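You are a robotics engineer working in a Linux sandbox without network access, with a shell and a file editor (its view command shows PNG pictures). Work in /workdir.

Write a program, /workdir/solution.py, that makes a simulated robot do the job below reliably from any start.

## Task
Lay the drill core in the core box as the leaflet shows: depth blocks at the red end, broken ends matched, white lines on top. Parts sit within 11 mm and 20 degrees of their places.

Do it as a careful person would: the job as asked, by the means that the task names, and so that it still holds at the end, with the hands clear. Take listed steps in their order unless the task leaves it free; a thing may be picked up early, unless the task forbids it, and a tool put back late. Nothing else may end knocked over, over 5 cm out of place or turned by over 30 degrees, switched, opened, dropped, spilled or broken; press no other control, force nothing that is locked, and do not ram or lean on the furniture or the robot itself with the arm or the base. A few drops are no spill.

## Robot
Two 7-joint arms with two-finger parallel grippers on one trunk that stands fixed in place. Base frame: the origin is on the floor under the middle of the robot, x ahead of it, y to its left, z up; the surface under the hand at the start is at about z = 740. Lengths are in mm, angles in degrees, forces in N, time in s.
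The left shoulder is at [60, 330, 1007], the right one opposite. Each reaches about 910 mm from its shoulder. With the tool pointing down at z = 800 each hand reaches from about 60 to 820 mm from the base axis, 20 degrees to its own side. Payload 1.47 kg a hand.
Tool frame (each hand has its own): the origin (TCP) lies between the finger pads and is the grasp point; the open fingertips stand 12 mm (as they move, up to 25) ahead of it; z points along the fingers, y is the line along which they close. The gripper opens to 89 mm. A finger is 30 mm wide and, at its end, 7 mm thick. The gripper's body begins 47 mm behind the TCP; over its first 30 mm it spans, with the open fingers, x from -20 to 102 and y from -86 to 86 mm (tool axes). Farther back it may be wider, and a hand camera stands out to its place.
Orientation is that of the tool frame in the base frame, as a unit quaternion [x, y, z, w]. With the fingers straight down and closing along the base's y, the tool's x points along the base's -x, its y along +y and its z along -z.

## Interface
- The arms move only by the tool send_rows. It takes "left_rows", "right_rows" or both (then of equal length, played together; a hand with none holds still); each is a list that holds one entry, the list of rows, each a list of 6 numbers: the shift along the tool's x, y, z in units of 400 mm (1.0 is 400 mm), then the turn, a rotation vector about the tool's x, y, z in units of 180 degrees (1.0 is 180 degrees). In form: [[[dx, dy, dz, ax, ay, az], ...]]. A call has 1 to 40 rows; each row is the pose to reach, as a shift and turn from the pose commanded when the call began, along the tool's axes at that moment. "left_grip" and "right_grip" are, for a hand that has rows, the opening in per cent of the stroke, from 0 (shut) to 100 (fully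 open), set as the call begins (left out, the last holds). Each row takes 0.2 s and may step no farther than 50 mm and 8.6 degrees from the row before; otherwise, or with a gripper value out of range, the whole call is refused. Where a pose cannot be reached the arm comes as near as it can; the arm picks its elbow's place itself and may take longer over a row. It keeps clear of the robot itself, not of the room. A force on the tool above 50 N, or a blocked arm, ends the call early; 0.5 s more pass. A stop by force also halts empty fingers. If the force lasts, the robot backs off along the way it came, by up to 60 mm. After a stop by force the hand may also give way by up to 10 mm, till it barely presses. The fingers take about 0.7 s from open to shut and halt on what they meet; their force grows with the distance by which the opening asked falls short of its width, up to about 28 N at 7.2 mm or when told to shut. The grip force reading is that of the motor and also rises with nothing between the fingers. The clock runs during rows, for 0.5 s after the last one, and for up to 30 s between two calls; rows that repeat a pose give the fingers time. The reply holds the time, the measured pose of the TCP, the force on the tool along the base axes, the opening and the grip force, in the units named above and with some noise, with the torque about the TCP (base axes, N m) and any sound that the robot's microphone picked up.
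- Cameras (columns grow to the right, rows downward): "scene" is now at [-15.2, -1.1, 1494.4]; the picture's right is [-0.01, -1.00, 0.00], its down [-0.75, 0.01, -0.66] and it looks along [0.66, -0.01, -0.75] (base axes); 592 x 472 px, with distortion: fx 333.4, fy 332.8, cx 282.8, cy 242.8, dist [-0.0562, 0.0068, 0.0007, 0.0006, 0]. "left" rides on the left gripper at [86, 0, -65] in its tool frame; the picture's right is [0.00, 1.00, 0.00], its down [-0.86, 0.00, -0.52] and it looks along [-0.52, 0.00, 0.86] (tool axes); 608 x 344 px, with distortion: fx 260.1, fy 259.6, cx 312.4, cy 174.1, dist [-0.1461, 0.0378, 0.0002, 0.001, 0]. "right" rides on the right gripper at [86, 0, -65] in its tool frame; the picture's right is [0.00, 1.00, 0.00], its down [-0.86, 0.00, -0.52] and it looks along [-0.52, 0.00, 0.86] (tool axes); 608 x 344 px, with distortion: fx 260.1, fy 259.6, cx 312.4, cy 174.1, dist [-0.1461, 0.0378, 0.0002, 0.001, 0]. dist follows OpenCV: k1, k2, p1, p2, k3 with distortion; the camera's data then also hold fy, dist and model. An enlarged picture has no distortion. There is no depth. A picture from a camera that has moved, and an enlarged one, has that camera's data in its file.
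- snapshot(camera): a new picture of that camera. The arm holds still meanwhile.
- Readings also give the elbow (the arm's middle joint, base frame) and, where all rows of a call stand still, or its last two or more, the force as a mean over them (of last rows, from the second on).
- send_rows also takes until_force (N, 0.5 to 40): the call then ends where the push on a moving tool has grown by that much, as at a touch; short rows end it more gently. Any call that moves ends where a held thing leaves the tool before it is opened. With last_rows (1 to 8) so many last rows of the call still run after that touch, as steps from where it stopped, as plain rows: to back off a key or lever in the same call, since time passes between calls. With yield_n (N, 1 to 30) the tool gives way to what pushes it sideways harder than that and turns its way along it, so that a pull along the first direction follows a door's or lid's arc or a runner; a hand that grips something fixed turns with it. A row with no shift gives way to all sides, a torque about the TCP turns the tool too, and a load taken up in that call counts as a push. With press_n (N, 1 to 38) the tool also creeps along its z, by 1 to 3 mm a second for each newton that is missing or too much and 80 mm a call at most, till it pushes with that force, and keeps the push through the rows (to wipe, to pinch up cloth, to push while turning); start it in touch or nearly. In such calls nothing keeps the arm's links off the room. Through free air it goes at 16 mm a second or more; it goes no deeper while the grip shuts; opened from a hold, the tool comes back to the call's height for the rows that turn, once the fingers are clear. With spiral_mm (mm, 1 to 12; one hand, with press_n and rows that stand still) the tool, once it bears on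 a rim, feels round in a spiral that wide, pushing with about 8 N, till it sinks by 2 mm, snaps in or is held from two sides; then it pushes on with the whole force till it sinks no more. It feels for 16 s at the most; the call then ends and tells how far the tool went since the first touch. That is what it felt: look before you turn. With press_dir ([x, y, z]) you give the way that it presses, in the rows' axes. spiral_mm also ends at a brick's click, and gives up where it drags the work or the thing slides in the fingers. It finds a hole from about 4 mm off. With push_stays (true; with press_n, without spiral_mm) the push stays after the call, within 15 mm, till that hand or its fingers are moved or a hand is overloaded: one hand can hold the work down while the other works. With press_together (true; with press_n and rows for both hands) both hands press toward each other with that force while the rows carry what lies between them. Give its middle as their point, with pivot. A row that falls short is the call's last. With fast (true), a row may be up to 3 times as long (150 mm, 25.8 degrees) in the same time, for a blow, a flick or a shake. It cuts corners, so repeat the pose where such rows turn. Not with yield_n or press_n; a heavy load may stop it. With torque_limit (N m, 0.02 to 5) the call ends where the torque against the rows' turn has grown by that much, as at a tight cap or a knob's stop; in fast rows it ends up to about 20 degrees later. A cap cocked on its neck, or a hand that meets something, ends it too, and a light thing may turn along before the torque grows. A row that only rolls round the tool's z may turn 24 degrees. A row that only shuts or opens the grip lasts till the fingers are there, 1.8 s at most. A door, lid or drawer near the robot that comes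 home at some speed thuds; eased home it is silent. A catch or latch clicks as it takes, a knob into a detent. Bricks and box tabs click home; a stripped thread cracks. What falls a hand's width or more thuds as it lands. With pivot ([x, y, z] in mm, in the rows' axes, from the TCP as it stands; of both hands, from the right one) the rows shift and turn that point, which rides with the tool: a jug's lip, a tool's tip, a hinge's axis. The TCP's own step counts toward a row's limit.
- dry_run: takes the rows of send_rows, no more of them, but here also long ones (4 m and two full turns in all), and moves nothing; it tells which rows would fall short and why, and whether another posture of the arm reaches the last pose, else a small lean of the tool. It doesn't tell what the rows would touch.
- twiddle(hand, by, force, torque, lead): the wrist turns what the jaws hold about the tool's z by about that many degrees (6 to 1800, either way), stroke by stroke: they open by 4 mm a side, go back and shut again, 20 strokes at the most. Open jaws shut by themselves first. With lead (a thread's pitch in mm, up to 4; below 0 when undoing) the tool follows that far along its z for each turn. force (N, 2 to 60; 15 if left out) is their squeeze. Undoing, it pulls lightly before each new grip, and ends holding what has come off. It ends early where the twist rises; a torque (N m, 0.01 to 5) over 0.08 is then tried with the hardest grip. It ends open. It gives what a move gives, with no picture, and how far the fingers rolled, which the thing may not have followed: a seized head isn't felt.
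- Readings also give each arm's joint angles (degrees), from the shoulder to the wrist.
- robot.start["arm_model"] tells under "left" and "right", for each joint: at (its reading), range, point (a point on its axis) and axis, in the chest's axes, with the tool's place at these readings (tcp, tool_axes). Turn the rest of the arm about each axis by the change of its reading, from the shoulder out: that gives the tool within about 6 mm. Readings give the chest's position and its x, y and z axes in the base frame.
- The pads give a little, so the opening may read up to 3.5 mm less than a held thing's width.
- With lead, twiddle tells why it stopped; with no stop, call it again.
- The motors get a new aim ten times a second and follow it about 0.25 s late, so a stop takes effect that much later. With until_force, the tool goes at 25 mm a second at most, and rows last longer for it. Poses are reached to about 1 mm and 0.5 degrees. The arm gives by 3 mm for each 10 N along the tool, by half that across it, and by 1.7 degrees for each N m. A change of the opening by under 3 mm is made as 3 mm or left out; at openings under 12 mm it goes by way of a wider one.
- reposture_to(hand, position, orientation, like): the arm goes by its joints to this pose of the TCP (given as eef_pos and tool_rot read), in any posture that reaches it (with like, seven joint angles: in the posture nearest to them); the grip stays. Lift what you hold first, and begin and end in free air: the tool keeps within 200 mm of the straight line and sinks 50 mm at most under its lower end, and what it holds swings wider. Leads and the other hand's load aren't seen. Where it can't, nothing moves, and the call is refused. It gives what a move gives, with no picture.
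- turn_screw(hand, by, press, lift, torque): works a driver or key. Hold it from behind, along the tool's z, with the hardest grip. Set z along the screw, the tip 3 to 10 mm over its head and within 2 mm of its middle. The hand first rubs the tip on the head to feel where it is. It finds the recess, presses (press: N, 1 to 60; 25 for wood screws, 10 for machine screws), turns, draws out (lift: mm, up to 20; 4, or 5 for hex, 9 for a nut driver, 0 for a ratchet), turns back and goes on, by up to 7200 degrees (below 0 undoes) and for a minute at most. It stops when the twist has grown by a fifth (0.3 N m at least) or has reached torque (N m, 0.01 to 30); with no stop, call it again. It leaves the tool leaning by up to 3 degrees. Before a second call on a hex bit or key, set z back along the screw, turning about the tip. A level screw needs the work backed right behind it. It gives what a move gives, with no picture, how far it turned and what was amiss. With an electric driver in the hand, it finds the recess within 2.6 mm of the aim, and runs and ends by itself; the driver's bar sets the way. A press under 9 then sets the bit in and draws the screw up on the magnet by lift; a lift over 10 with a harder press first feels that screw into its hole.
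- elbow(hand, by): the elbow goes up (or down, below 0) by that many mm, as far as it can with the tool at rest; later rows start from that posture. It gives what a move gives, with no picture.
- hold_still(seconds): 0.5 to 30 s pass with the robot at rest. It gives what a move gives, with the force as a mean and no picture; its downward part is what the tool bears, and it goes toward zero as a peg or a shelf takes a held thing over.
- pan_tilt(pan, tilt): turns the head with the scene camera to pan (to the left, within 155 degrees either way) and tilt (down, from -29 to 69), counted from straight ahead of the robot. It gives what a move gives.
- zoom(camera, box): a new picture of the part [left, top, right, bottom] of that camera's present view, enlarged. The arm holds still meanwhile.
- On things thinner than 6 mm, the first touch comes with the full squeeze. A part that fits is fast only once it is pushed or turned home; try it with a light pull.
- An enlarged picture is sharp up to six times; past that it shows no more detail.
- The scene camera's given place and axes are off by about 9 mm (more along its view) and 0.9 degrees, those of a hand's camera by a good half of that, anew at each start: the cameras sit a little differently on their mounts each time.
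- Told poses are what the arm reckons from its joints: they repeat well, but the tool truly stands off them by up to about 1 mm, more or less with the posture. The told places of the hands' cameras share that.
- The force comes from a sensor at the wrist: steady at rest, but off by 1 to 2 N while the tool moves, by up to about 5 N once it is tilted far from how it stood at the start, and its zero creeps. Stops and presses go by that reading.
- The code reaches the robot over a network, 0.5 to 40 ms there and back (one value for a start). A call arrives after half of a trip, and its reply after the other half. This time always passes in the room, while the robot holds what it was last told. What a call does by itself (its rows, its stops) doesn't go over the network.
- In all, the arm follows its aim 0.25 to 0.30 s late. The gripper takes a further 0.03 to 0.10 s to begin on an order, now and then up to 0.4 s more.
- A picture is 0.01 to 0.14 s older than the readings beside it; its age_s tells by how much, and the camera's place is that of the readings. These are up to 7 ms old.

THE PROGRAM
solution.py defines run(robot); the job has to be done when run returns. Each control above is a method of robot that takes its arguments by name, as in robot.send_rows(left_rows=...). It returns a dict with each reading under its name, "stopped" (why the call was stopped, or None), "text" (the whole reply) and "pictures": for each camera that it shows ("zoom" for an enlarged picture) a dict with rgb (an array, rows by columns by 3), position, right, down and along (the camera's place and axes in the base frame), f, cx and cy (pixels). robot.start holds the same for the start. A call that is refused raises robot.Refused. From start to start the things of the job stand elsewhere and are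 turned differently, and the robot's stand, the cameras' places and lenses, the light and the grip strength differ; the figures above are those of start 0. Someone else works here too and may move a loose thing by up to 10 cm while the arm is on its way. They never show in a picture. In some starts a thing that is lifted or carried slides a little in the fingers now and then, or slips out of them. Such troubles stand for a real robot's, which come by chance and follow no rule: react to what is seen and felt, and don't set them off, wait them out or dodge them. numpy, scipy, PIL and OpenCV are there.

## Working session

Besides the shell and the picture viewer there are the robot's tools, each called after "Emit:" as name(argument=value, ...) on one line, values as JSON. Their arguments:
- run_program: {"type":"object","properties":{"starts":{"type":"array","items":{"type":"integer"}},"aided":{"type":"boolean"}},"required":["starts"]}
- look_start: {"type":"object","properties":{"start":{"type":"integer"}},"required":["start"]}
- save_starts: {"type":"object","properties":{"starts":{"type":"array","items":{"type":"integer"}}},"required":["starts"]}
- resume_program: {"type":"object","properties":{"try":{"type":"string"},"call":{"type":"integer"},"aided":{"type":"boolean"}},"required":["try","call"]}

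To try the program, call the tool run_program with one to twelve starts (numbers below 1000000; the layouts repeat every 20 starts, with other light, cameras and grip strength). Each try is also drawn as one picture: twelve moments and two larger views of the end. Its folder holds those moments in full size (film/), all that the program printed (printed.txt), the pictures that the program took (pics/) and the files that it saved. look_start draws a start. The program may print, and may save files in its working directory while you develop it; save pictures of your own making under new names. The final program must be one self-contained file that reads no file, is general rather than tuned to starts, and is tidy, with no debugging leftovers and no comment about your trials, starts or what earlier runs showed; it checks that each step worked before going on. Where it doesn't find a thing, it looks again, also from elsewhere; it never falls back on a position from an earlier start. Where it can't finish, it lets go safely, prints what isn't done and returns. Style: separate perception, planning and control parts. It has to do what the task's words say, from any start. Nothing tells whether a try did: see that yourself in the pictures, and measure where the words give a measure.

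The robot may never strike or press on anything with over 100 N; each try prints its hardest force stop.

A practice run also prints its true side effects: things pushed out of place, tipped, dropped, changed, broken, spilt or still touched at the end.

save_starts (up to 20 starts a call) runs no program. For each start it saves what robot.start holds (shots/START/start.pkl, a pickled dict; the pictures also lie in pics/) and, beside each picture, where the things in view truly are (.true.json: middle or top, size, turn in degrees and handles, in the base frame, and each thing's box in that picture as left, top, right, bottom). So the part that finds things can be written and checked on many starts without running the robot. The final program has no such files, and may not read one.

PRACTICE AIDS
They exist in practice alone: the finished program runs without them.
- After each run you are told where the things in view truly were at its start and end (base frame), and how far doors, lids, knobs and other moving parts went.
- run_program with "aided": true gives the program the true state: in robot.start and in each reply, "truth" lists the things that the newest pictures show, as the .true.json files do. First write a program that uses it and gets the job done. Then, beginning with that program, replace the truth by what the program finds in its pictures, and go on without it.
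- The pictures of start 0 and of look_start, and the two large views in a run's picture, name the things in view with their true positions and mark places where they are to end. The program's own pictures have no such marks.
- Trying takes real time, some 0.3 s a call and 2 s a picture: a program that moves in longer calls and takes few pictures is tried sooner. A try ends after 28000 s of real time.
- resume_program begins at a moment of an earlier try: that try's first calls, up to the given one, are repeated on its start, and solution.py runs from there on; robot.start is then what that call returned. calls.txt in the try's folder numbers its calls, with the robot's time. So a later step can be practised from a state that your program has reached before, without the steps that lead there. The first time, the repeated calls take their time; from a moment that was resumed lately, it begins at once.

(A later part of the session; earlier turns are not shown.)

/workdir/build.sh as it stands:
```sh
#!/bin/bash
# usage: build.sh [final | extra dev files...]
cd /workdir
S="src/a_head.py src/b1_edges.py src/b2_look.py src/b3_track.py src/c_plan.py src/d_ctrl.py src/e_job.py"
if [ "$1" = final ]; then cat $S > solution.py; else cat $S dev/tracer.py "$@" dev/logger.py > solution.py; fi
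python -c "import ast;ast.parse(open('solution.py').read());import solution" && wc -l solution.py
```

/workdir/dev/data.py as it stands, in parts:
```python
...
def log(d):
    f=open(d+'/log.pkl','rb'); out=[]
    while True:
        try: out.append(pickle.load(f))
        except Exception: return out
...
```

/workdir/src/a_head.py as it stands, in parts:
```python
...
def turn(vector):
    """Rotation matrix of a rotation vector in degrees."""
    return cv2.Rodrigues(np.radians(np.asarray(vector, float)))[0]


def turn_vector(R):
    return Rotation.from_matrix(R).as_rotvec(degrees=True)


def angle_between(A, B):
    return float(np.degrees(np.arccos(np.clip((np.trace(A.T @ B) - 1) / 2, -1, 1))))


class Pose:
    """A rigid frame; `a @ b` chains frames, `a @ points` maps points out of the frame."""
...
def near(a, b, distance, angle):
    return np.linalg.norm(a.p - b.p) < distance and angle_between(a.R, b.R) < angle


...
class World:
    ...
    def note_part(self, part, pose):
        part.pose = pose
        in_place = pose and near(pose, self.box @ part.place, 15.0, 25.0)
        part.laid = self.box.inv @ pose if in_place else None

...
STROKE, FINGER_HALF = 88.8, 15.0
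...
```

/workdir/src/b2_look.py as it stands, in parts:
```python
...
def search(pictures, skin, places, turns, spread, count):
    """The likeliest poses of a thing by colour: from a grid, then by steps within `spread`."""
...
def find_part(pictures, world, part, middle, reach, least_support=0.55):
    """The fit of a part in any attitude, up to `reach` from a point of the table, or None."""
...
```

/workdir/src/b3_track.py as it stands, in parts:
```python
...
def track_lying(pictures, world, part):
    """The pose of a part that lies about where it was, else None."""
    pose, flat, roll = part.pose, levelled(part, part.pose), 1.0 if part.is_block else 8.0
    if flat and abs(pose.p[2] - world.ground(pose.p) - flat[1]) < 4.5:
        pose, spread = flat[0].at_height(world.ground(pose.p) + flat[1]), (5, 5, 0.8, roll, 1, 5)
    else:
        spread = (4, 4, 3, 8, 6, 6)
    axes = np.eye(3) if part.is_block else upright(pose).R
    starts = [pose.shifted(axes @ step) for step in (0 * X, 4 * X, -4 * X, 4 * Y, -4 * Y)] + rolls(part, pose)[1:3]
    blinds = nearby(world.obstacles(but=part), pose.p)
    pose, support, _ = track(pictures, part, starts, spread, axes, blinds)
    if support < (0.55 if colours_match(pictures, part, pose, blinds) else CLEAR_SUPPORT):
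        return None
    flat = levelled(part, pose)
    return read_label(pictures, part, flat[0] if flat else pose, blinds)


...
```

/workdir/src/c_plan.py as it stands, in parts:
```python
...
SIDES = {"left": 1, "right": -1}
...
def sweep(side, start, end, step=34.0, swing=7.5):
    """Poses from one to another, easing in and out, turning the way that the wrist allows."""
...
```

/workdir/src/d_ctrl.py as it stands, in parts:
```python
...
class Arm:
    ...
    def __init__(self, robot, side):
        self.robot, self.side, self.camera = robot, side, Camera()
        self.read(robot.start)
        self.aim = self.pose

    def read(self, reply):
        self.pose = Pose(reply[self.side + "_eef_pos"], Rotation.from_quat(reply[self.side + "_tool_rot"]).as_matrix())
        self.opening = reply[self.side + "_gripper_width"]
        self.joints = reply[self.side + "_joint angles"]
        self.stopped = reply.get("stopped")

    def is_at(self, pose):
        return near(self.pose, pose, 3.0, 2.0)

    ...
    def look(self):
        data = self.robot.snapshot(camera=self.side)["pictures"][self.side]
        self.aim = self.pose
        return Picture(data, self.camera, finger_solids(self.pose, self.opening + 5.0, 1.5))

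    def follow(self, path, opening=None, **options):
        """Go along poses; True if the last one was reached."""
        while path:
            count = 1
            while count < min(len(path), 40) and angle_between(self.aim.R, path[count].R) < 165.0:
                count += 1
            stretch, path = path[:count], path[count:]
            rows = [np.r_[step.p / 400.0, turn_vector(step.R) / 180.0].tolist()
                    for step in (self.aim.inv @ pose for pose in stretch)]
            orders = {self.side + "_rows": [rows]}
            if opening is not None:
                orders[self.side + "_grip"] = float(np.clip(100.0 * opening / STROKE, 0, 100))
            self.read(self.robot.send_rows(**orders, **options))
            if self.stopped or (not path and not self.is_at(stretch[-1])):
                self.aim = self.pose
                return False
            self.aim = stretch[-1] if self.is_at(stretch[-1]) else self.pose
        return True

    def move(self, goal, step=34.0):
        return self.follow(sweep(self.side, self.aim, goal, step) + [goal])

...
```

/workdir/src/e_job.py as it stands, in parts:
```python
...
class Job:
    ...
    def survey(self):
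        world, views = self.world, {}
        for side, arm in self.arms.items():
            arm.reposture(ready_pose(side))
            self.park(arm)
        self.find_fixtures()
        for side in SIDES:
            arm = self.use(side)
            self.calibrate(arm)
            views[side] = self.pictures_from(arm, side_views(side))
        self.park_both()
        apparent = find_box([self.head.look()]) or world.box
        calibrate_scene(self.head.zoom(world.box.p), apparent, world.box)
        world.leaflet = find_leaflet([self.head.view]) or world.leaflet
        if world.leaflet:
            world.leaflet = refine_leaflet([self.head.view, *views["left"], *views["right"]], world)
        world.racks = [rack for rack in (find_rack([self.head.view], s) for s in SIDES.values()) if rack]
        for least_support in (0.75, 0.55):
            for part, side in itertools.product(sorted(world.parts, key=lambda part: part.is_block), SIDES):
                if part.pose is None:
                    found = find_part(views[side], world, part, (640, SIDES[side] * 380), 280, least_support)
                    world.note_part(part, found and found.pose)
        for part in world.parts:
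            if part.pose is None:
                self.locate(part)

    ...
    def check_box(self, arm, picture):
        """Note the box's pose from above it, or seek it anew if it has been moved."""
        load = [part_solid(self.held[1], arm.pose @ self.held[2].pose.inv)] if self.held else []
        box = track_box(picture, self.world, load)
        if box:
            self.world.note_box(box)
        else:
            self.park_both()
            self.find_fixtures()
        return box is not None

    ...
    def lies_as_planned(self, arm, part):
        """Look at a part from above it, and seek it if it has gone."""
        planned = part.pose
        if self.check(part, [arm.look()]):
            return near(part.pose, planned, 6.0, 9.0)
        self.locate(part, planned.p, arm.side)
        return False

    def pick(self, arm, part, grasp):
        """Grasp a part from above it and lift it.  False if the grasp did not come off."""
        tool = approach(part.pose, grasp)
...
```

```bash
cd /workdir && cat > dev/t_cmd.py <<'EOF'
from truth import *
d=sys.argv[1]; L=log(d)
for n in (283,291,310,317,323):
    print(n,[ (t['centre'],t['yaw'],t['tilt']) for t in L[n][2].get('truth',[]) if abs(t['centre'][0]-549)<6 and abs(t['centre'][1]+58)<12])
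def pose(r,s): return Pose(r[s+'_eef_pos'],Rotation.from_quat(r[s+'_tool_rot']).as_matrix())
cmd={};meas={};E=[];snap={}
for n,(name,kw,r) in enumerate(L):
    if name=='send_rows':
        s='left' if 'left_rows' in kw else 'right'; row=np.array(kw[s+'_rows'][0][-1]); st=Pose(row[:3]*400,turn(row[3:]*180)); now=pose(r,s)
        A=cmd[s]@st; B=meas[s]@st
        if not r['stopped']:
            E.append((n,np.linalg.norm(cmd[s].p-meas[s].p),np.linalg.norm(A.p-now.p),np.linalg.norm(B.p-now.p),len(kw[s+'_rows'][0]),snap.get(s,0)))
            cmd[s]=A if not snap.get(s) else B
        else: cmd[s]=now
        meas[s]=now; snap[s]=0
    elif name in('snapshot','zoom'):
        for s in('left','right'): snap[s]=1
    elif 'left_eef_pos' in r:
        for s in('left','right'): cmd[s]=meas[s]=pose(r,s)
E=np.array(E)
for k in (0,1):
    e=E[(E[:,5]==k)&(E[:,1]>.9)&(E[:,4]<8)]; print('after snapshot' if k else 'plain',len(e),'errA',e[:,2].mean(),'errB',e[:,3].mean())
for lo,hi in((1,3),(3,8),(8,16),(16,41)):
    e=E[(E[:,4]>=lo)&(E[:,4]<hi)]; print(lo,hi,len(e),np.percentile(np.minimum(e[:,2],e[:,3]),[50,90,100]))
EOF
python dev/t_cmd.py runs/012_start0
```

```text
283 [([547.0, -64.0, 841.0], -103.0, 1)]
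291 [([549.0, -61.0, 770.0], -103.0, 0)]
310 [([549.0, -61.0, 770.0], -103.0, 0)]
317 [([549.0, -61.0, 770.0], -103.0, 0)]
323 [([549.0, -61.0, 770.0], -103.0, 0)]
plain 16 errA 1.7314304662140685 errB 0.674220685787416
after snapshot 19 errA 1.492873609766692 errB 0.6881329522533625
1 3 53 [0.14 0.52 1.34]
3 8 80 [0.58 0.89 1.4 ]
8 16 47 [0.65 1.09 1.18]
16 41 41 [1.05 2.23 3.25]
```

```bash
cd /workdir && cat > dev/t_cmd.py <<'EOF'
from truth import *
def pose(r,s): return Pose(r[s+'_eef_pos'],Rotation.from_quat(r[s+'_tool_rot']).as_matrix())
E=[]
for d in sys.argv[1:]:
  L=log(d); cmd={};meas={};snap={}
  for n,(name,kw,r) in enumerate(L):
    if name=='send_rows':
        s='left' if 'left_rows' in kw else 'right'; row=np.array(kw[s+'_rows'][0][-1]); st=Pose(row[:3]*400,turn(row[3:]*180)); now=pose(r,s)
        A=cmd[s]@st; B=meas[s]@st
        if not r['stopped']:
            if np.linalg.norm(cmd[s].p-meas[s].p)>1.2 and big: E.append((snap.get(s,0),len(kw[s+'_rows'][0]),*(A.p-B.p),*(now.p-B.p)))
            cmd[s]=B
        else: cmd[s]=now
        meas[s]=now; snap[s]=0; big=len(kw[s+'_rows'][0])>3
    elif name in('snapshot','zoom'):
        for s in('left','right'): snap[s]=1
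    elif 'left_eef_pos' in r:
        for s in('left','right'): cmd[s]=meas[s]=pose(r,s)
E=np.array(E)
for k in (0,1):
    e=E[(E[:,0]==k)&(E[:,1]<8)]; a,b=e[:,2:5].ravel(),e[:,5:8].ravel()
    print(k,len(e),'slope',a@b/(a@a))
    print(e[:6])
EOF
python dev/t_cmd.py runs/012_start0 runs/008_start1[0-5]
```

```text
0 23 slope 0.1566671705702071
[[ 0.    5.   -2.17 -1.31  2.05 -0.4  -0.01 -0.27]
 [ 0.    4.   -1.14  1.46  2.4  -0.2   0.5   0.3 ]
 [ 0.    4.    2.88 -0.38  0.5   0.4  -1.2   0.6 ]
 [ 0.    4.   -0.48  1.13 -0.61 -0.48  0.23 -0.81]
 [ 0.    5.    1.46 -0.3   1.03 -0.74 -0.11  0.1 ]
 [ 0.    4.   -3.54  0.73  2.63 -0.16 -0.16  0.43]]
1 40 slope 0.15539296478561593
[[ 1.    4.   -0.63 -0.76  1.12 -0.3  -0.05  0.05]
 [ 1.    3.    1.17  1.33  0.19  0.59 -0.25 -0.89]
 [ 1.    4.   -0.61  0.73  0.47 -0.51  0.31  0.17]
 [ 1.    3.   -0.98  0.16 -1.78 -0.64  0.18 -0.33]
 [ 1.    3.    1.43 -1.83  0.63  0.76  0.05  0.28]
 [ 1.    3.   -1.11 -1.24  0.16 -0.93 -0.64  0.31]]
```

```bash
cd /workdir && cat > dev/t_cmd.py <<'EOF'
from truth import *
def pose(r,s): return Pose(r[s+'_eef_pos'],Rotation.from_quat(r[s+'_tool_rot']).as_matrix())
def chain(d,mode):
  L=log(d); cmd={};meas={};E=[]
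  for n,(name,kw,r) in enumerate(L):
    if name=='send_rows':
        s='left' if 'left_rows' in kw else 'right'; row=np.array(kw[s+'_rows'][0][-1]); st=Pose(row[:3]*400,turn(row[3:]*180)); now=pose(r,s)
        A=(meas[s] if mode=='every' else cmd[s])@st
        if not r['stopped'] and 'reach' not in r['text']:
            E.append((n,np.linalg.norm(row[:3])*400,np.linalg.norm(A.p-now.p),angle_between(A.R,now.R)))
            cmd[s]=A
        else: cmd[s]=now
        meas[s]=now
    elif name in('snapshot','zoom'):
        if mode=='snap_own' and kw['camera']!='scene': cmd[kw['camera']]=meas[kw['camera']]
        if mode=='snap_all': cmd=dict(meas)
    elif name in('start','reposture_to') and 'left_eef_pos' in r:
        for s in([kw['hand']] if kw else ('left','right')): cmd[s]=meas[s]=pose(r,s)
  return np.array(E)
for mode in('never','snap_own','snap_all','every'):
    E=np.vstack([chain(d,mode) for d in sys.argv[1:]])
    print(mode,[np.percentile(E[m,2],[50,90,100]) for m in (E[:,1]<100,E[:,1]>200)],np.percentile(E[:,3],[50,90,100]))
EOF
python dev/t_cmd.py runs/012_start0;  python dev/t_cmd.py runs/008_start1[0-5]
```

```text
never [array([1.18, 2.44, 3.83]), array([1.48, 2.71, 3.85])] [0.25 0.48 0.69]
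snap_own [array([0.6 , 1.09, 4.13]), array([1.37, 2.44, 4.49])] [0.26 0.49 0.76]
snap_all [array([0.6 , 1.09, 4.13]), array([1.29, 2.25, 4.49])] [0.26 0.49 0.63]
every [array([0.54, 0.98, 1.4 ]), array([1.15, 2.25, 4.49])] [0.16 0.41 0.66]
never [array([1.03, 2.29, 4.14]), array([1.44, 2.72, 3.5 ])] [0.29 0.52 0.87]
snap_own [array([0.65, 1.14, 2.75]), array([1.36, 2.58, 3.64])] [0.26 0.46 0.73]
snap_all [array([0.65, 1.13, 2.62]), array([1.22, 2.41, 3.63])] [0.26 0.44 0.66]
every [array([0.53, 1.  , 2.62]), array([1.22, 2.41, 3.63])] [0.16 0.42 0.66]
```

```bash
cd /workdir && python - <<'EOF'
p='src/d_ctrl.py'; s=open(p).read()
s=s.replace('''        self.read(robot.start)
        self.aim = self.pose
''','''        self.read(robot.start)
''')
s=s.replace('near(self.pose, pose, 3.0, 2.0)','near(self.pose, pose, 6.0, 2.0)')
s=s.replace('''["pictures"][self.side]
        self.aim = self.pose
''','''["pictures"][self.side]
''')
a=s.index('    def follow'); b=s.index('    def move')
s=s[:a]+'''    def follow(self, path, opening=None, **options):
        """Go along poses; True if the last one was reached."""
        grip = {} if opening is None else {self.side + "_grip": float(np.clip(100.0 * opening / STROKE, 0, 100))}
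        goal = path[-1]
        while path:
            count = 1
            while count < min(len(path), 40) and angle_between(self.pose.R, path[count].R) < 165.0:
                count += 1
            steps, path = [self.pose.inv @ pose for pose in path[:count]], path[count:]
            rows = [np.r_[step.p / 400.0, turn_vector(step.R) / 180.0].tolist() for step in steps]
            self.read(self.robot.send_rows(**{self.side + "_rows": [rows]}, **grip, **options))
            if self.stopped:
                return False
        return self.is_at(goal)

'''+s[b:]
s=s.replace('''            return False
        self.aim = self.pose
        return True
''','''            return False
        return True
''')
s=s.replace('self.aim','self.pose')
open(p,'w').write(s)
p='src/e_job.py'; s=open(p).read()
s=s.replace('arm.aim','arm.pose')
s=s.replace('''            for part, side in itertools.product(sorted(world.parts, key=lambda part: part.is_block), SIDES):
                if part.pose is None:
                    found = find_part(views[side], world, part, (640, SIDES[side] * 380), 280, least_support)
                    world.note_part(part, found and found.pose)
''','''            for part in sorted(world.parts, key=lambda part: part.is_block):
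                if part.pose is None:
                    finds = [find_part(views[side], world, part, (640, s * 380), 280, least_support)
                             for side, s in SIDES.items()]
                    found = max(filter(None, finds), key=merit, default=None)
                    world.note_part(part, found and found.pose)
''')
open(p,'w').write(s)
p='src/b3_track.py'; s=open(p).read()
s=s.replace('- flat[1]) < 4.5:','- flat[1]) < 7.0:')
open(p,'w').write(s)
EOF
grep -n "aim" src/*; sed -n 22,100p src/d_ctrl.py; ./build.sh
```

```text
class Arm:
    """One arm: its readings, its camera and its moves."""

    def __init__(self, robot, side):
        self.robot, self.side, self.camera = robot, side, Camera()
        self.read(robot.start)

    def read(self, reply):
        self.pose = Pose(reply[self.side + "_eef_pos"], Rotation.from_quat(reply[self.side + "_tool_rot"]).as_matrix())
        self.opening = reply[self.side + "_gripper_width"]
        self.joints = reply[self.side + "_joint angles"]
        self.stopped = reply.get("stopped")

    def is_at(self, pose):
        return near(self.pose, pose, 6.0, 2.0)

    @property
    def is_holding(self):
        """Have the fingers, told to shut, halted on a part?"""
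        return self.opening > 18.0

    @property
    def is_twisted(self):
        """Has the upper arm drifted into a posture in which the told poses are less true?"""
        return abs(self.joints[2]) > 50.0

    def look(self):
        data = self.robot.snapshot(camera=self.side)["pictures"][self.side]
        return Picture(data, self.camera, finger_solids(self.pose, self.opening + 5.0, 1.5))

    def follow(self, path, opening=None, **options):
        """Go along poses; True if the last one was reached."""
        grip = {} if opening is None else {self.side + "_grip": float(np.clip(100.0 * opening / STROKE, 0, 100))}
        goal = path[-1]
        while path:
            count = 1
            while count < min(len(path), 40) and angle_between(self.pose.R, path[count].R) < 165.0:
                count += 1
            steps, path = [self.pose.inv @ pose for pose in path[:count]], path[count:]
            rows = [np.r_[step.p / 400.0, turn_vector(step.R) / 180.0].tolist() for step in steps]
            self.read(self.robot.send_rows(**{self.side + "_rows": [rows]}, **grip, **options))
            if self.stopped:
                return False
        return self.is_at(goal)

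    def move(self, goal, step=34.0):
        return self.follow(sweep(self.side, self.pose, goal, step) + [goal])

    def feel(self, legs, force):
        """Go to each (pose, step) in turn, as far as the first touch."""
        path = []
        for pose, step in legs:
            path += sweep(self.side, path[-1] if path else self.pose, pose, step, 2.0)
        self.follow(path, until_force=force)

    def grip(self, opening):
        self.follow([self.pose], opening)

    def release(self):
        """Open by a hair, so that the part slides down between the fingers; then open and rise."""
        width = self.opening
        self.grip(width + 1.7)
        self.grip(width + ROOM_TO_RELEASE)
        self.move(above(self.pose), 20.0)

    def reposture(self, goal):
        """Go to a pose by the joints, into the elbow-up posture; False if that is refused."""
        try:
            self.read(self.robot.reposture_to(hand=self.side, position=goal.p.tolist(),
                                              orientation=Rotation.from_matrix(goal.R).as_quat().tolist(),
                                              like=joint_guess(self.side, goal)))
        except self.robot.Refused:
            return False
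        return True


1698 solution.py
```

```bash
cd /workdir && python - <<'EOF'
p='src/d_ctrl.py'; s=open(p).read()
s=s.replace('''            if self.stopped:
                return False
        return self.is_at(goal)
''','''            if self.stopped:
                return False
            if path:
                path = sweep(self.side, self.pose, path[0]) + path[1:]
        return self.is_at(goal)
''')
open(p,'w').write(s)
EOF
./build.sh
cat > dev/eval.py <<'EOF'
"""summary of runs: anomalies in the trace and, if aided, the true end errors"""
from truth import *
import re
SHOW=('locate','set_aside','Traceback','Error','REFUSED','Stopped','Not in','left the','sound','track_held None','track_box  -> None','plan_release','-> False','reach','blocked','plan_pick.*None','find_fixtures')
for d in sorted(glob.glob('runs/%s*'%sys.argv[1]),key=lambda d:int(d.split('start')[1])):
    if len(sys.argv)>2 and d.split('start')[1] not in sys.argv[2:]: continue
    T=open(d+'/out.txt').read().split('\n')
    ends=[l for l in T if l.startswith('END')]
    e=[[float(x) for x in re.findall(r'-?\d+\.\d*',l.split('<')[0])] for l in ends]; e=np.array([x for x in e if len(x)==4])
    print('==',d,[l for l in T if l.startswith('time')],T[-2][:100],'| relays',sum('lower_onto' in l for l in T),'| own x %.1f..%.1f y %.1f z %.1f a %.1f'%(e[:,0].min(),e[:,0].max(),*np.abs(e[:,1:]).max(0)) if len(e) else '')
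    for l in T[3:]:
        if any(re.search(w,l) for w in SHOW) and '[4 t' not in l or ('follow' in l and 'stopped in row' not in l): print('   ',l.strip()[:170])
EOF
python dev/eval.py 012
```

```text
1700 solution.py
== runs/012_start0 ['time 621.0 calls 325 cpu 46'] The core is laid. | relays 2 | own x -3.3..0.3 y 0.9 z 0.5 a 0.5
    [98] follow right short by [-1.3  1.3  2.4] 0.5deg: None
    [115] follow left short by [ 3.2 -0.3  0.5] 0.5deg: None
    [229] follow left short by [-3.5  0.8  2.7] 0.5deg: None
    [282] follow left short by [ 1.2 -0.7 -3. ] 0.5deg: None
    [293 t568] locate green-black piece [581.2 450.3 767. ] left
```

Emit:
run_program(starts=[2,4,6,8,9,10,11,14,17], aided=true)

```text
start 2: the program ran to its end; ended at 618 s after 333 calls; force stops 0; side effects: none; picture: runs/013_start2/film.png
truly, at the start (base frame, mm): core box middle [586.0, 8.0, 765.0], turned -88.0 degrees; yellow depth block middle [805.0, 235.0, 763.0], turned -78.0 degrees; core piece middle [482.0, -417.0, 764.0], turned -112.0 degrees; core piece middle [510.0, 402.0, 764.0], turned 93.0 degrees; core piece middle [594.0, -328.0, 764.0], turned -112.0 degrees; core piece middle [586.0, 289.0, 764.0], turned -87.0 degrees; blue depth block middle [784.0, -289.0, 763.0], turned -92.0 degrees; core piece middle [468.0, -268.0, 764.0], turned 68.0 degrees; core piece middle [516.0, 283.0, 764.0], turned -87.0 degrees; core piece middle [548.0, -441.0, 764.0], turned -112.0 degrees; core piece middle [657.0, 284.0, 764.0], turned 93.0 degrees; white depth block middle [744.0, 389.0, 763.0], turned -91.0 degrees; core piece middle [650.0, 408.0, 764.0], turned -87.0 degrees; core piece middle [530.0, -301.0, 764.0], turned -112.0 degrees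; core piece middle [580.0, 406.0, 764.0], turned 93.0 degrees; core piece middle [421.0, -383.0, 764.0], turned -112.0 degrees
truly, at the end (base frame, mm): core box middle [586.0, 8.0, 765.0], turned -88.0 degrees; yellow depth block middle [644.0, 161.0, 775.0], turned -88.0 degrees; core piece middle [645.0, 112.0, 770.0], turned -88.0 degrees; core piece middle [648.0, 41.0, 770.0], turned -88.0 degrees; core piece middle [649.0, -44.0, 770.0], turned -88.0 degrees; core piece middle [652.0, -110.0, 770.0], turned -89.0 degrees; blue depth block middle [582.0, 159.0, 775.0], turned -88.0 degrees; core piece middle [584.0, 101.0, 770.0], turned -89.0 degrees; core piece middle [586.0, 38.0, 770.0], turned -88.0 degrees; core piece middle [589.0, -42.0, 770.0], turned -89.0 degrees; core piece middle [591.0, -119.0, 770.0], turned -88.0 degrees; white depth block middle [521.0, 158.0, 775.0], turned -88.0 degrees; core piece middle [522.0, 108.0, 770.0], turned -89.0 degrees; core piece middle [524.0, 33.0, 770.0], turned -88.0 degrees; core piece middle [527.0, -33.0, 770.0], turned -88.0 degrees; core piece middle [529.0, -107.0, 770.0], turned -88.0 degrees
The core is laid.

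start 4: the program ran to its end; ended at 590 s after 302 calls; force stops 0; side effects: none; picture: runs/013_start4/film.png
truly, at the start (base frame, mm): core box middle [607.0, 8.0, 765.0], turned -89.0 degrees; yellow depth block middle [719.0, 255.0, 763.0], turned -59.0 degrees; core piece middle [562.0, -433.0, 764.0], turned -99.0 degrees; core piece middle [461.0, 391.0, 764.0], turned 105.0 degrees; core piece middle [652.0, -322.0, 764.0], turned -99.0 degrees; core piece middle [559.0, 297.0, 764.0], turned -75.0 degrees; blue depth block middle [805.0, -235.0, 763.0], turned -76.0 degrees; core piece middle [515.0, -291.0, 764.0], turned 81.0 degrees; core piece middle [492.0, 276.0, 764.0], turned -75.0 degrees; core piece middle [632.0, -442.0, 764.0], turned -99.0 degrees; core piece middle [629.0, 307.0, 764.0], turned 105.0 degrees; white depth block middle [819.0, 294.0, 763.0], turned -112.0 degrees; core piece middle [596.0, 427.0, 764.0], turned -75.0 degrees; core piece middle [583.0, -310.0, 764.0], turned -99.0 degrees; core piece middle [528.0, 410.0, 764.0], turned 105.0 degrees; core piece middle [495.0, -414.0, 764.0], turned -99.0 degrees
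truly, at the end (base frame, mm): core box middle [607.0, 8.0, 765.0], turned -89.0 degrees; yellow depth block middle [667.0, 161.0, 775.0], turned -89.0 degrees; core piece middle [667.0, 113.0, 770.0], turned -89.0 degrees; core piece middle [668.0, 39.0, 770.0], turned -89.0 degrees; core piece middle [670.0, -46.0, 770.0], turned -89.0 degrees; core piece middle [671.0, -111.0, 770.0], turned -89.0 degrees; blue depth block middle [604.0, 160.0, 775.0], turned -89.0 degrees; core piece middle [606.0, 102.0, 770.0], turned -89.0 degrees; core piece middle [606.0, 38.0, 770.0], turned -89.0 degrees; core piece middle [608.0, -41.0, 770.0], turned -89.0 degrees; core piece middle [609.0, -119.0, 770.0], turned -88.0 degrees; white depth block middle [541.0, 159.0, 775.0], turned -89.0 degrees; core piece middle [544.0, 110.0, 770.0], turned -89.0 degrees; core piece middle [544.0, 36.0, 770.0], turned -89.0 degrees; core piece middle [546.0, -32.0, 770.0], turned -88.0 degrees; core piece middle [547.0, -106.0, 770.0], turned -89.0 degrees
The core is laid.

start 6: the program ran to its end; ended at 599 s after 309 calls; force stops 0; side effects: none; picture: runs/013_start6/film.png
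truly, at the start (base frame, mm): core box middle [642.0, 18.0, 765.0], turned -86.0 degrees; yellow depth block middle [741.0, 282.0, 763.0], turned -84.0 degrees; core piece middle [490.0, -428.0, 764.0], turned -110.0 degrees; core piece middle [452.0, 418.0, 764.0], turned 100.0 degrees; core piece middle [599.0, -336.0, 764.0], turned -110.0 degrees; core piece middle [541.0, 316.0, 764.0], turned -80.0 degrees; blue depth block middle [686.0, -324.0, 763.0], turned -99.0 degrees; core piece middle [471.0, -279.0, 764.0], turned 70.0 degrees; core piece middle [473.0, 301.0, 764.0], turned -80.0 degrees; core piece middle [557.0, -450.0, 764.0], turned -110.0 degrees; core piece middle [612.0, 320.0, 764.0], turned 100.0 degrees; white depth block middle [803.0, 242.0, 763.0], turned -69.0 degrees; core piece middle [590.0, 442.0, 764.0], turned -80.0 degrees; core piece middle [534.0, -311.0, 764.0], turned -110.0 degrees; core piece middle [521.0, 431.0, 764.0], turned 100.0 degrees; core piece middle [428.0, -396.0, 764.0], turned -110.0 degrees
truly, at the end (base frame, mm): core box middle [642.0, 18.0, 765.0], turned -86.0 degrees; yellow depth block middle [694.0, 173.0, 775.0], turned -86.0 degrees; core piece middle [697.0, 125.0, 770.0], turned -86.0 degrees; core piece middle [702.0, 55.0, 770.0], turned -86.0 degrees; core piece middle [708.0, -30.0, 770.0], turned -86.0 degrees; core piece middle [712.0, -95.0, 770.0], turned -87.0 degrees; blue depth block middle [633.0, 170.0, 775.0], turned -86.0 degrees; core piece middle [636.0, 111.0, 770.0], turned -86.0 degrees; core piece middle [641.0, 48.0, 770.0], turned -86.0 degrees; core piece middle [645.0, -30.0, 770.0], turned -86.0 degrees; core piece middle [650.0, -107.0, 770.0], turned -86.0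 degrees; white depth block middle [571.0, 167.0, 775.0], turned -86.0 degrees; core piece middle [575.0, 117.0, 770.0], turned -86.0 degrees; core piece middle [579.0, 43.0, 770.0], turned -86.0 degrees; core piece middle [584.0, -24.0, 770.0], turned -86.0 degrees; core piece middle [588.0, -98.0, 770.0], turned -86.0 degrees
The core is laid.

start 8: the program ran to its end; ended at 637 s after 316 calls; force stops 0; side effects: none; picture: runs/013_start8/film.png
truly, at the start (base frame, mm): core box middle [598.0, -5.0, 765.0], turned -91.0 degrees; yellow depth block middle [796.0, 294.0, 763.0], turned -115.0 degrees; core piece middle [518.0, -425.0, 764.0], turned -122.0 degrees; core piece middle [403.0, 377.0, 764.0], turned 114.0 degrees; core piece middle [643.0, -356.0, 764.0], turned -122.0 degrees; core piece middle [514.0, 299.0, 764.0], turned -66.0 degrees; blue depth block middle [759.0, -287.0, 763.0], turned -100.0 degrees; core piece middle [529.0, -276.0, 764.0], turned 58.0 degrees; core piece middle [452.0, 268.0, 764.0], turned -66.0 degrees; core piece middle [579.0, -460.0, 764.0], turned -122.0 degrees; core piece middle [582.0, 320.0, 764.0], turned 114.0 degrees; white depth block middle [876.0, 331.0, 763.0], turned -54.0 degrees; core piece middle [531.0, 433.0, 764.0], turned -66.0 degrees; core piece middle [584.0, -319.0, 764.0], turned -122.0 degrees; core piece middle [466.0, 406.0, 764.0], turned 114.0 degrees; core piece middle [463.0, -381.0, 764.0], turned -122.0 degrees
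truly, at the end (base frame, mm): core box middle [598.0, -5.0, 765.0], turned -91.0 degrees; yellow depth block middle [662.0, 145.0, 775.0], turned -91.0 degrees; core piece middle [662.0, 97.0, 770.0], turned -91.0 degrees; core piece middle [660.0, 26.0, 770.0], turned -91.0 degrees; core piece middle [658.0, -59.0, 770.0], turned -91.0 degrees; core piece middle [658.0, -126.0, 770.0], turned -91.0 degrees; blue depth block middle [599.0, 147.0, 775.0], turned -91.0 degrees; core piece middle [598.0, 88.0, 770.0], turned -91.0 degrees; core piece middle [598.0, 25.0, 770.0], turned -91.0 degrees; core piece middle [597.0, -54.0, 770.0], turned -91.0 degrees; core piece middle [596.0, -131.0, 770.0], turned -91.0 degrees; white depth block middle [537.0, 148.0, 775.0], turned -91.0 degrees; core piece middle [537.0, 98.0, 770.0], turned -91.0 degrees; core piece middle [537.0, 24.0, 770.0], turned -91.0 degrees; core piece middle [535.0, -43.0, 770.0], turned -91.0 degrees; core piece middle [535.0, -118.0, 770.0], turned -91.0 degrees
The core is laid.

start 9: the program ran to its end; ended at 599 s after 306 calls; force stops 0; side effects: none; picture: runs/013_start9/film.png
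truly, at the start (base frame, mm): core box middle [629.0, -5.0, 765.0], turned -100.0 degrees; yellow depth block middle [828.0, 270.0, 763.0], turned -71.0 degrees; core piece middle [564.0, -417.0, 764.0], turned -89.0 degrees; core piece middle [467.0, 410.0, 764.0], turned 110.0 degrees; core piece middle [632.0, -291.0, 764.0], turned -89.0 degrees; core piece middle [573.0, 325.0, 764.0], turned -70.0 degrees; blue depth block middle [717.0, -252.0, 763.0], turned -63.0 degrees; core piece middle [492.0, -285.0, 764.0], turned 91.0 degrees; core piece middle [508.0, 298.0, 764.0], turned -70.0 degrees; core piece middle [634.0, -413.0, 764.0], turned -89.0 degrees; core piece middle [642.0, 341.0, 764.0], turned 110.0 degrees; white depth block middle [750.0, 326.0, 763.0], turned -60.0 degrees; core piece middle [598.0, 458.0, 764.0], turned -70.0 degrees; core piece middle [562.0, -292.0, 764.0], turned -89.0 degrees; core piece middle [532.0, 435.0, 764.0], turned 110.0 degrees; core piece middle [494.0, -410.0, 764.0], turned -89.0 degrees
truly, at the end (base frame, mm): core box middle [629.0, -5.0, 765.0], turned -100.0 degrees; yellow depth block middle [718.0, 132.0, 775.0], turned -101.0 degrees; core piece middle [710.0, 85.0, 770.0], turned -100.0 degrees; core piece middle [697.0, 15.0, 770.0], turned -101.0 degrees; core piece middle [680.0, -68.0, 770.0], turned -100.0 degrees; core piece middle [669.0, -134.0, 770.0], turned -100.0 degrees; blue depth block middle [656.0, 144.0, 775.0], turned -100.0 degrees; core piece middle [645.0, 86.0, 770.0], turned -100.0 degrees; core piece middle [635.0, 24.0, 770.0], turned -100.0 degrees; core piece middle [620.0, -53.0, 770.0], turned -100.0 degrees; core piece middle [607.0, -128.0, 770.0], turned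 -100.0 degrees; white depth block middle [596.0, 155.0, 775.0], turned -100.0 degrees; core piece middle [587.0, 106.0, 770.0], turned -100.0 degrees; core piece middle [573.0, 33.0, 770.0], turned -100.0 degrees; core piece middle [561.0, -32.0, 770.0], turned -100.0 degrees; core piece middle [548.0, -105.0, 770.0], turned -101.0 degrees
The core is laid.

start 10: the program ran to its end; ended at 862 s after 444 calls; force stops 0; side effects: none; picture: runs/013_start10/film.png
truly, at the start (base frame, mm): core box middle [584.0, -14.0, 765.0], turned -86.0 degrees; yellow depth block middle [808.0, 291.0, 763.0], turned -86.0 degrees; core piece middle [494.0, -423.0, 764.0], turned -79.0 degrees; core piece middle [479.0, 378.0, 764.0], turned 114.0 degrees; core piece middle [538.0, -287.0, 764.0], turned -79.0 degrees; core piece middle [590.0, 301.0, 764.0], turned -66.0 degrees; blue depth block middle [665.0, -341.0, 763.0], turned -52.0 degrees; core piece middle [399.0, -306.0, 764.0], turned 101.0 degrees; core piece middle [527.0, 269.0, 764.0], turned -66.0 degrees; core piece middle [562.0, -407.0, 764.0], turned -79.0 degrees; core piece middle [658.0, 321.0, 764.0], turned 114.0 degrees; white depth block middle [742.0, 297.0, 763.0], turned -96.0 degrees; core piece middle [607.0, 435.0, 764.0], turned -66.0 degrees; core piece middle [470.0, -300.0, 764.0], turned -79.0 degrees; core piece middle [542.0, 407.0, 764.0], turned 114.0 degrees; core piece middle [424.0, -428.0, 764.0], turned -79.0 degrees
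truly, at the end (base frame, mm): core box middle [584.0, -14.0, 765.0], turned -86.0 degrees; yellow depth block middle [634.0, 143.0, 775.0], turned -86.0 degrees; core piece middle [637.0, 95.0, 770.0], turned -86.0 degrees; core piece middle [644.0, 25.0, 770.0], turned -86.0 degrees; core piece middle [649.0, -60.0, 770.0], turned -86.0 degrees; core piece middle [655.0, -127.0, 770.0], turned -86.0 degrees; blue depth block middle [572.0, 138.0, 775.0], turned -86.0 degrees; core piece middle [577.0, 80.0, 770.0], turned -86.0 degrees; core piece middle [582.0, 17.0, 770.0], turned -86.0 degrees; core piece middle [587.0, -61.0, 770.0], turned -86.0 degrees; core piece middle [594.0, -138.0, 770.0], turned -85.0 degrees; white depth block middle [512.0, 134.0, 775.0], turned -85.0 degrees; core piece middle [516.0, 84.0, 770.0], turned -86.0 degrees; core piece middle [520.0, 10.0, 770.0], turned -85.0 degrees; core piece middle [526.0, -57.0, 770.0], turned -86.0 degrees; core piece middle [530.0, -130.0, 770.0], turned -86.0 degrees
The core is laid.

start 11: the program ran to its end; ended at 633 s after 315 calls; force stops 0; side effects: none; picture: runs/013_start11/film.png
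truly, at the start (base frame, mm): core box middle [620.0, 0.0, 765.0], turned -90.0 degrees; yellow depth block middle [813.0, 278.0, 763.0], turned -75.0 degrees; core piece middle [562.0, -404.0, 764.0], turned -79.0 degrees; core piece middle [423.0, 378.0, 764.0], turned 113.0 degrees; core piece middle [607.0, -269.0, 764.0], turned -79.0 degrees; core piece middle [534.0, 298.0, 764.0], turned -67.0 degrees; blue depth block middle [873.0, -249.0, 763.0], turned -90.0 degrees; core piece middle [468.0, -287.0, 764.0], turned 101.0 degrees; core piece middle [470.0, 268.0, 764.0], turned -67.0 degrees; core piece middle [630.0, -389.0, 764.0], turned -79.0 degrees; core piece middle [601.0, 318.0, 764.0], turned 113.0 degrees; white depth block middle [685.0, 270.0, 763.0], turned -105.0 degrees; core piece middle [553.0, 432.0, 764.0], turned -67.0 degrees; core piece middle [538.0, -282.0, 764.0], turned -79.0 degrees; core piece middle [488.0, 406.0, 764.0], turned 113.0 degrees; core piece middle [492.0, -410.0, 764.0], turned -79.0 degrees
truly, at the end (base frame, mm): core box middle [620.0, 0.0, 765.0], turned -90.0 degrees; yellow depth block middle [682.0, 152.0, 775.0], turned -91.0 degrees; core piece middle [682.0, 104.0, 770.0], turned -90.0 degrees; core piece middle [682.0, 33.0, 770.0], turned -90.0 degrees; core piece middle [681.0, -54.0, 770.0], turned -90.0 degrees; core piece middle [682.0, -119.0, 770.0], turned -90.0 degrees; blue depth block middle [620.0, 152.0, 775.0], turned -90.0 degrees; core piece middle [620.0, 94.0, 770.0], turned -89.0 degrees; core piece middle [620.0, 30.0, 770.0], turned -90.0 degrees; core piece middle [620.0, -49.0, 770.0], turned -89.0 degrees; core piece middle [620.0, -126.0, 770.0], turned -90.0 degrees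; white depth block middle [559.0, 153.0, 775.0], turned -90.0 degrees; core piece middle [559.0, 103.0, 770.0], turned -90.0 degrees; core piece middle [558.0, 29.0, 770.0], turned -89.0 degrees; core piece middle [558.0, -38.0, 770.0], turned -90.0 degrees; core piece middle [558.0, -112.0, 770.0], turned -90.0 degrees
The core is laid.

start 14: the program ran to its end; ended at 969 s after 497 calls; force stops 0; side effects: none; picture: runs/013_start14/film.png
truly, at the start (base frame, mm): core box middle [635.0, 2.0, 765.0], turned -88.0 degrees; yellow depth block middle [831.0, 268.0, 763.0], turned -76.0 degrees; core piece middle [507.0, -418.0, 764.0], turned -102.0 degrees; core piece middle [544.0, 423.0, 764.0], turned 85.0 degrees; core piece middle [602.0, -311.0, 764.0], turned -102.0 degrees; core piece middle [605.0, 302.0, 764.0], turned -95.0 degrees; blue depth block middle [843.0, -230.0, 763.0], turned -108.0 degrees; core piece middle [467.0, -273.0, 764.0], turned 78.0 degrees; core piece middle [535.0, 304.0, 764.0], turned -95.0 degrees; core piece middle [576.0, -430.0, 764.0], turned -102.0 degrees; core piece middle [674.0, 287.0, 764.0], turned 85.0 degrees; white depth block middle [852.0, 332.0, 763.0], turned -71.0 degrees; core piece middle [684.0, 411.0, 764.0], turned -95.0 degrees; core piece middle [534.0, -295.0, 764.0], turned -102.0 degrees; core piece middle [614.0, 418.0, 764.0], turned 85.0 degrees; core piece middle [440.0, -394.0, 764.0], turned -102.0 degrees
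truly, at the end (base frame, mm): core box middle [635.0, 2.0, 765.0], turned -88.0 degrees; yellow depth block middle [692.0, 156.0, 775.0], turned -87.0 degrees; core piece middle [693.0, 107.0, 770.0], turned -88.0 degrees; core piece middle [695.0, 36.0, 770.0], turned -88.0 degrees; core piece middle [698.0, -49.0, 770.0], turned -88.0 degrees; core piece middle [700.0, -115.0, 770.0], turned -88.0 degrees; blue depth block middle [630.0, 154.0, 775.0], turned -88.0 degrees; core piece middle [631.0, 96.0, 770.0], turned -88.0 degrees; core piece middle [634.0, 32.0, 770.0], turned -87.0 degrees; core piece middle [636.0, -49.0, 770.0], turned -88.0 degrees; core piece middle [639.0, -124.0, 770.0], turned -88.0 degrees; white depth block middle [568.0, 151.0, 775.0], turned -88.0 degrees; core piece middle [569.0, 102.0, 770.0], turned -88.0 degrees; core piece middle [571.0, 27.0, 770.0], turned -88.0 degrees; core piece middle [574.0, -38.0, 770.0], turned -88.0 degrees; core piece middle [577.0, -112.0, 770.0], turned -88.0 degrees
The core is laid.

start 17: the program ran to its end; ended at 606 s after 326 calls; force stops 0; side effects: none; picture: runs/013_start17/film.png
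truly, at the start (base frame, mm): core box middle [605.0, -8.0, 765.0], turned -89.0 degrees; yellow depth block middle [836.0, 269.0, 763.0], turned -88.0 degrees; core piece middle [538.0, -419.0, 764.0], turned -90.0 degrees; core piece middle [468.0, 403.0, 764.0], turned 88.0 degrees; core piece middle [607.0, -294.0, 764.0], turned -90.0 degrees; core piece middle [534.0, 284.0, 764.0], turned -92.0 degrees; blue depth block middle [791.0, -296.0, 763.0], turned -102.0 degrees; core piece middle [467.0, -287.0, 764.0], turned 90.0 degrees; core piece middle [464.0, 284.0, 764.0], turned -92.0 degrees; core piece middle [608.0, -416.0, 764.0], turned -90.0 degrees; core piece middle [603.0, 273.0, 764.0], turned 88.0 degrees; white depth block middle [781.0, 330.0, 763.0], turned -73.0 degrees; core piece middle [608.0, 398.0, 764.0], turned -92.0 degrees; core piece middle [537.0, -294.0, 764.0], turned -90.0 degrees; core piece middle [538.0, 401.0, 764.0], turned 88.0 degrees; core piece middle [468.0, -411.0, 764.0], turned -90.0 degrees
truly, at the end (base frame, mm): core box middle [605.0, -8.0, 765.0], turned -89.0 degrees; yellow depth block middle [666.0, 144.0, 775.0], turned -89.0 degrees; core piece middle [665.0, 96.0, 770.0], turned -88.0 degrees; core piece middle [666.0, 24.0, 770.0], turned -89.0 degrees; core piece middle [667.0, -61.0, 770.0], turned -89.0 degrees; core piece middle [668.0, -127.0, 770.0], turned -90.0 degrees; blue depth block middle [603.0, 145.0, 775.0], turned -90.0 degrees; core piece middle [604.0, 86.0, 770.0], turned -89.0 degrees; core piece middle [604.0, 22.0, 770.0], turned -89.0 degrees; core piece middle [606.0, -57.0, 770.0], turned -89.0 degrees; core piece middle [607.0, -134.0, 770.0], turned -89.0 degrees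; white depth block middle [542.0, 143.0, 775.0], turned -90.0 degrees; core piece middle [542.0, 93.0, 770.0], turned -88.0 degrees; core piece middle [543.0, 19.0, 770.0], turned -89.0 degrees; core piece middle [543.0, -48.0, 770.0], turned -89.0 degrees; core piece middle [545.0, -122.0, 770.0], turned -89.0 degrees
The core is laid.
```

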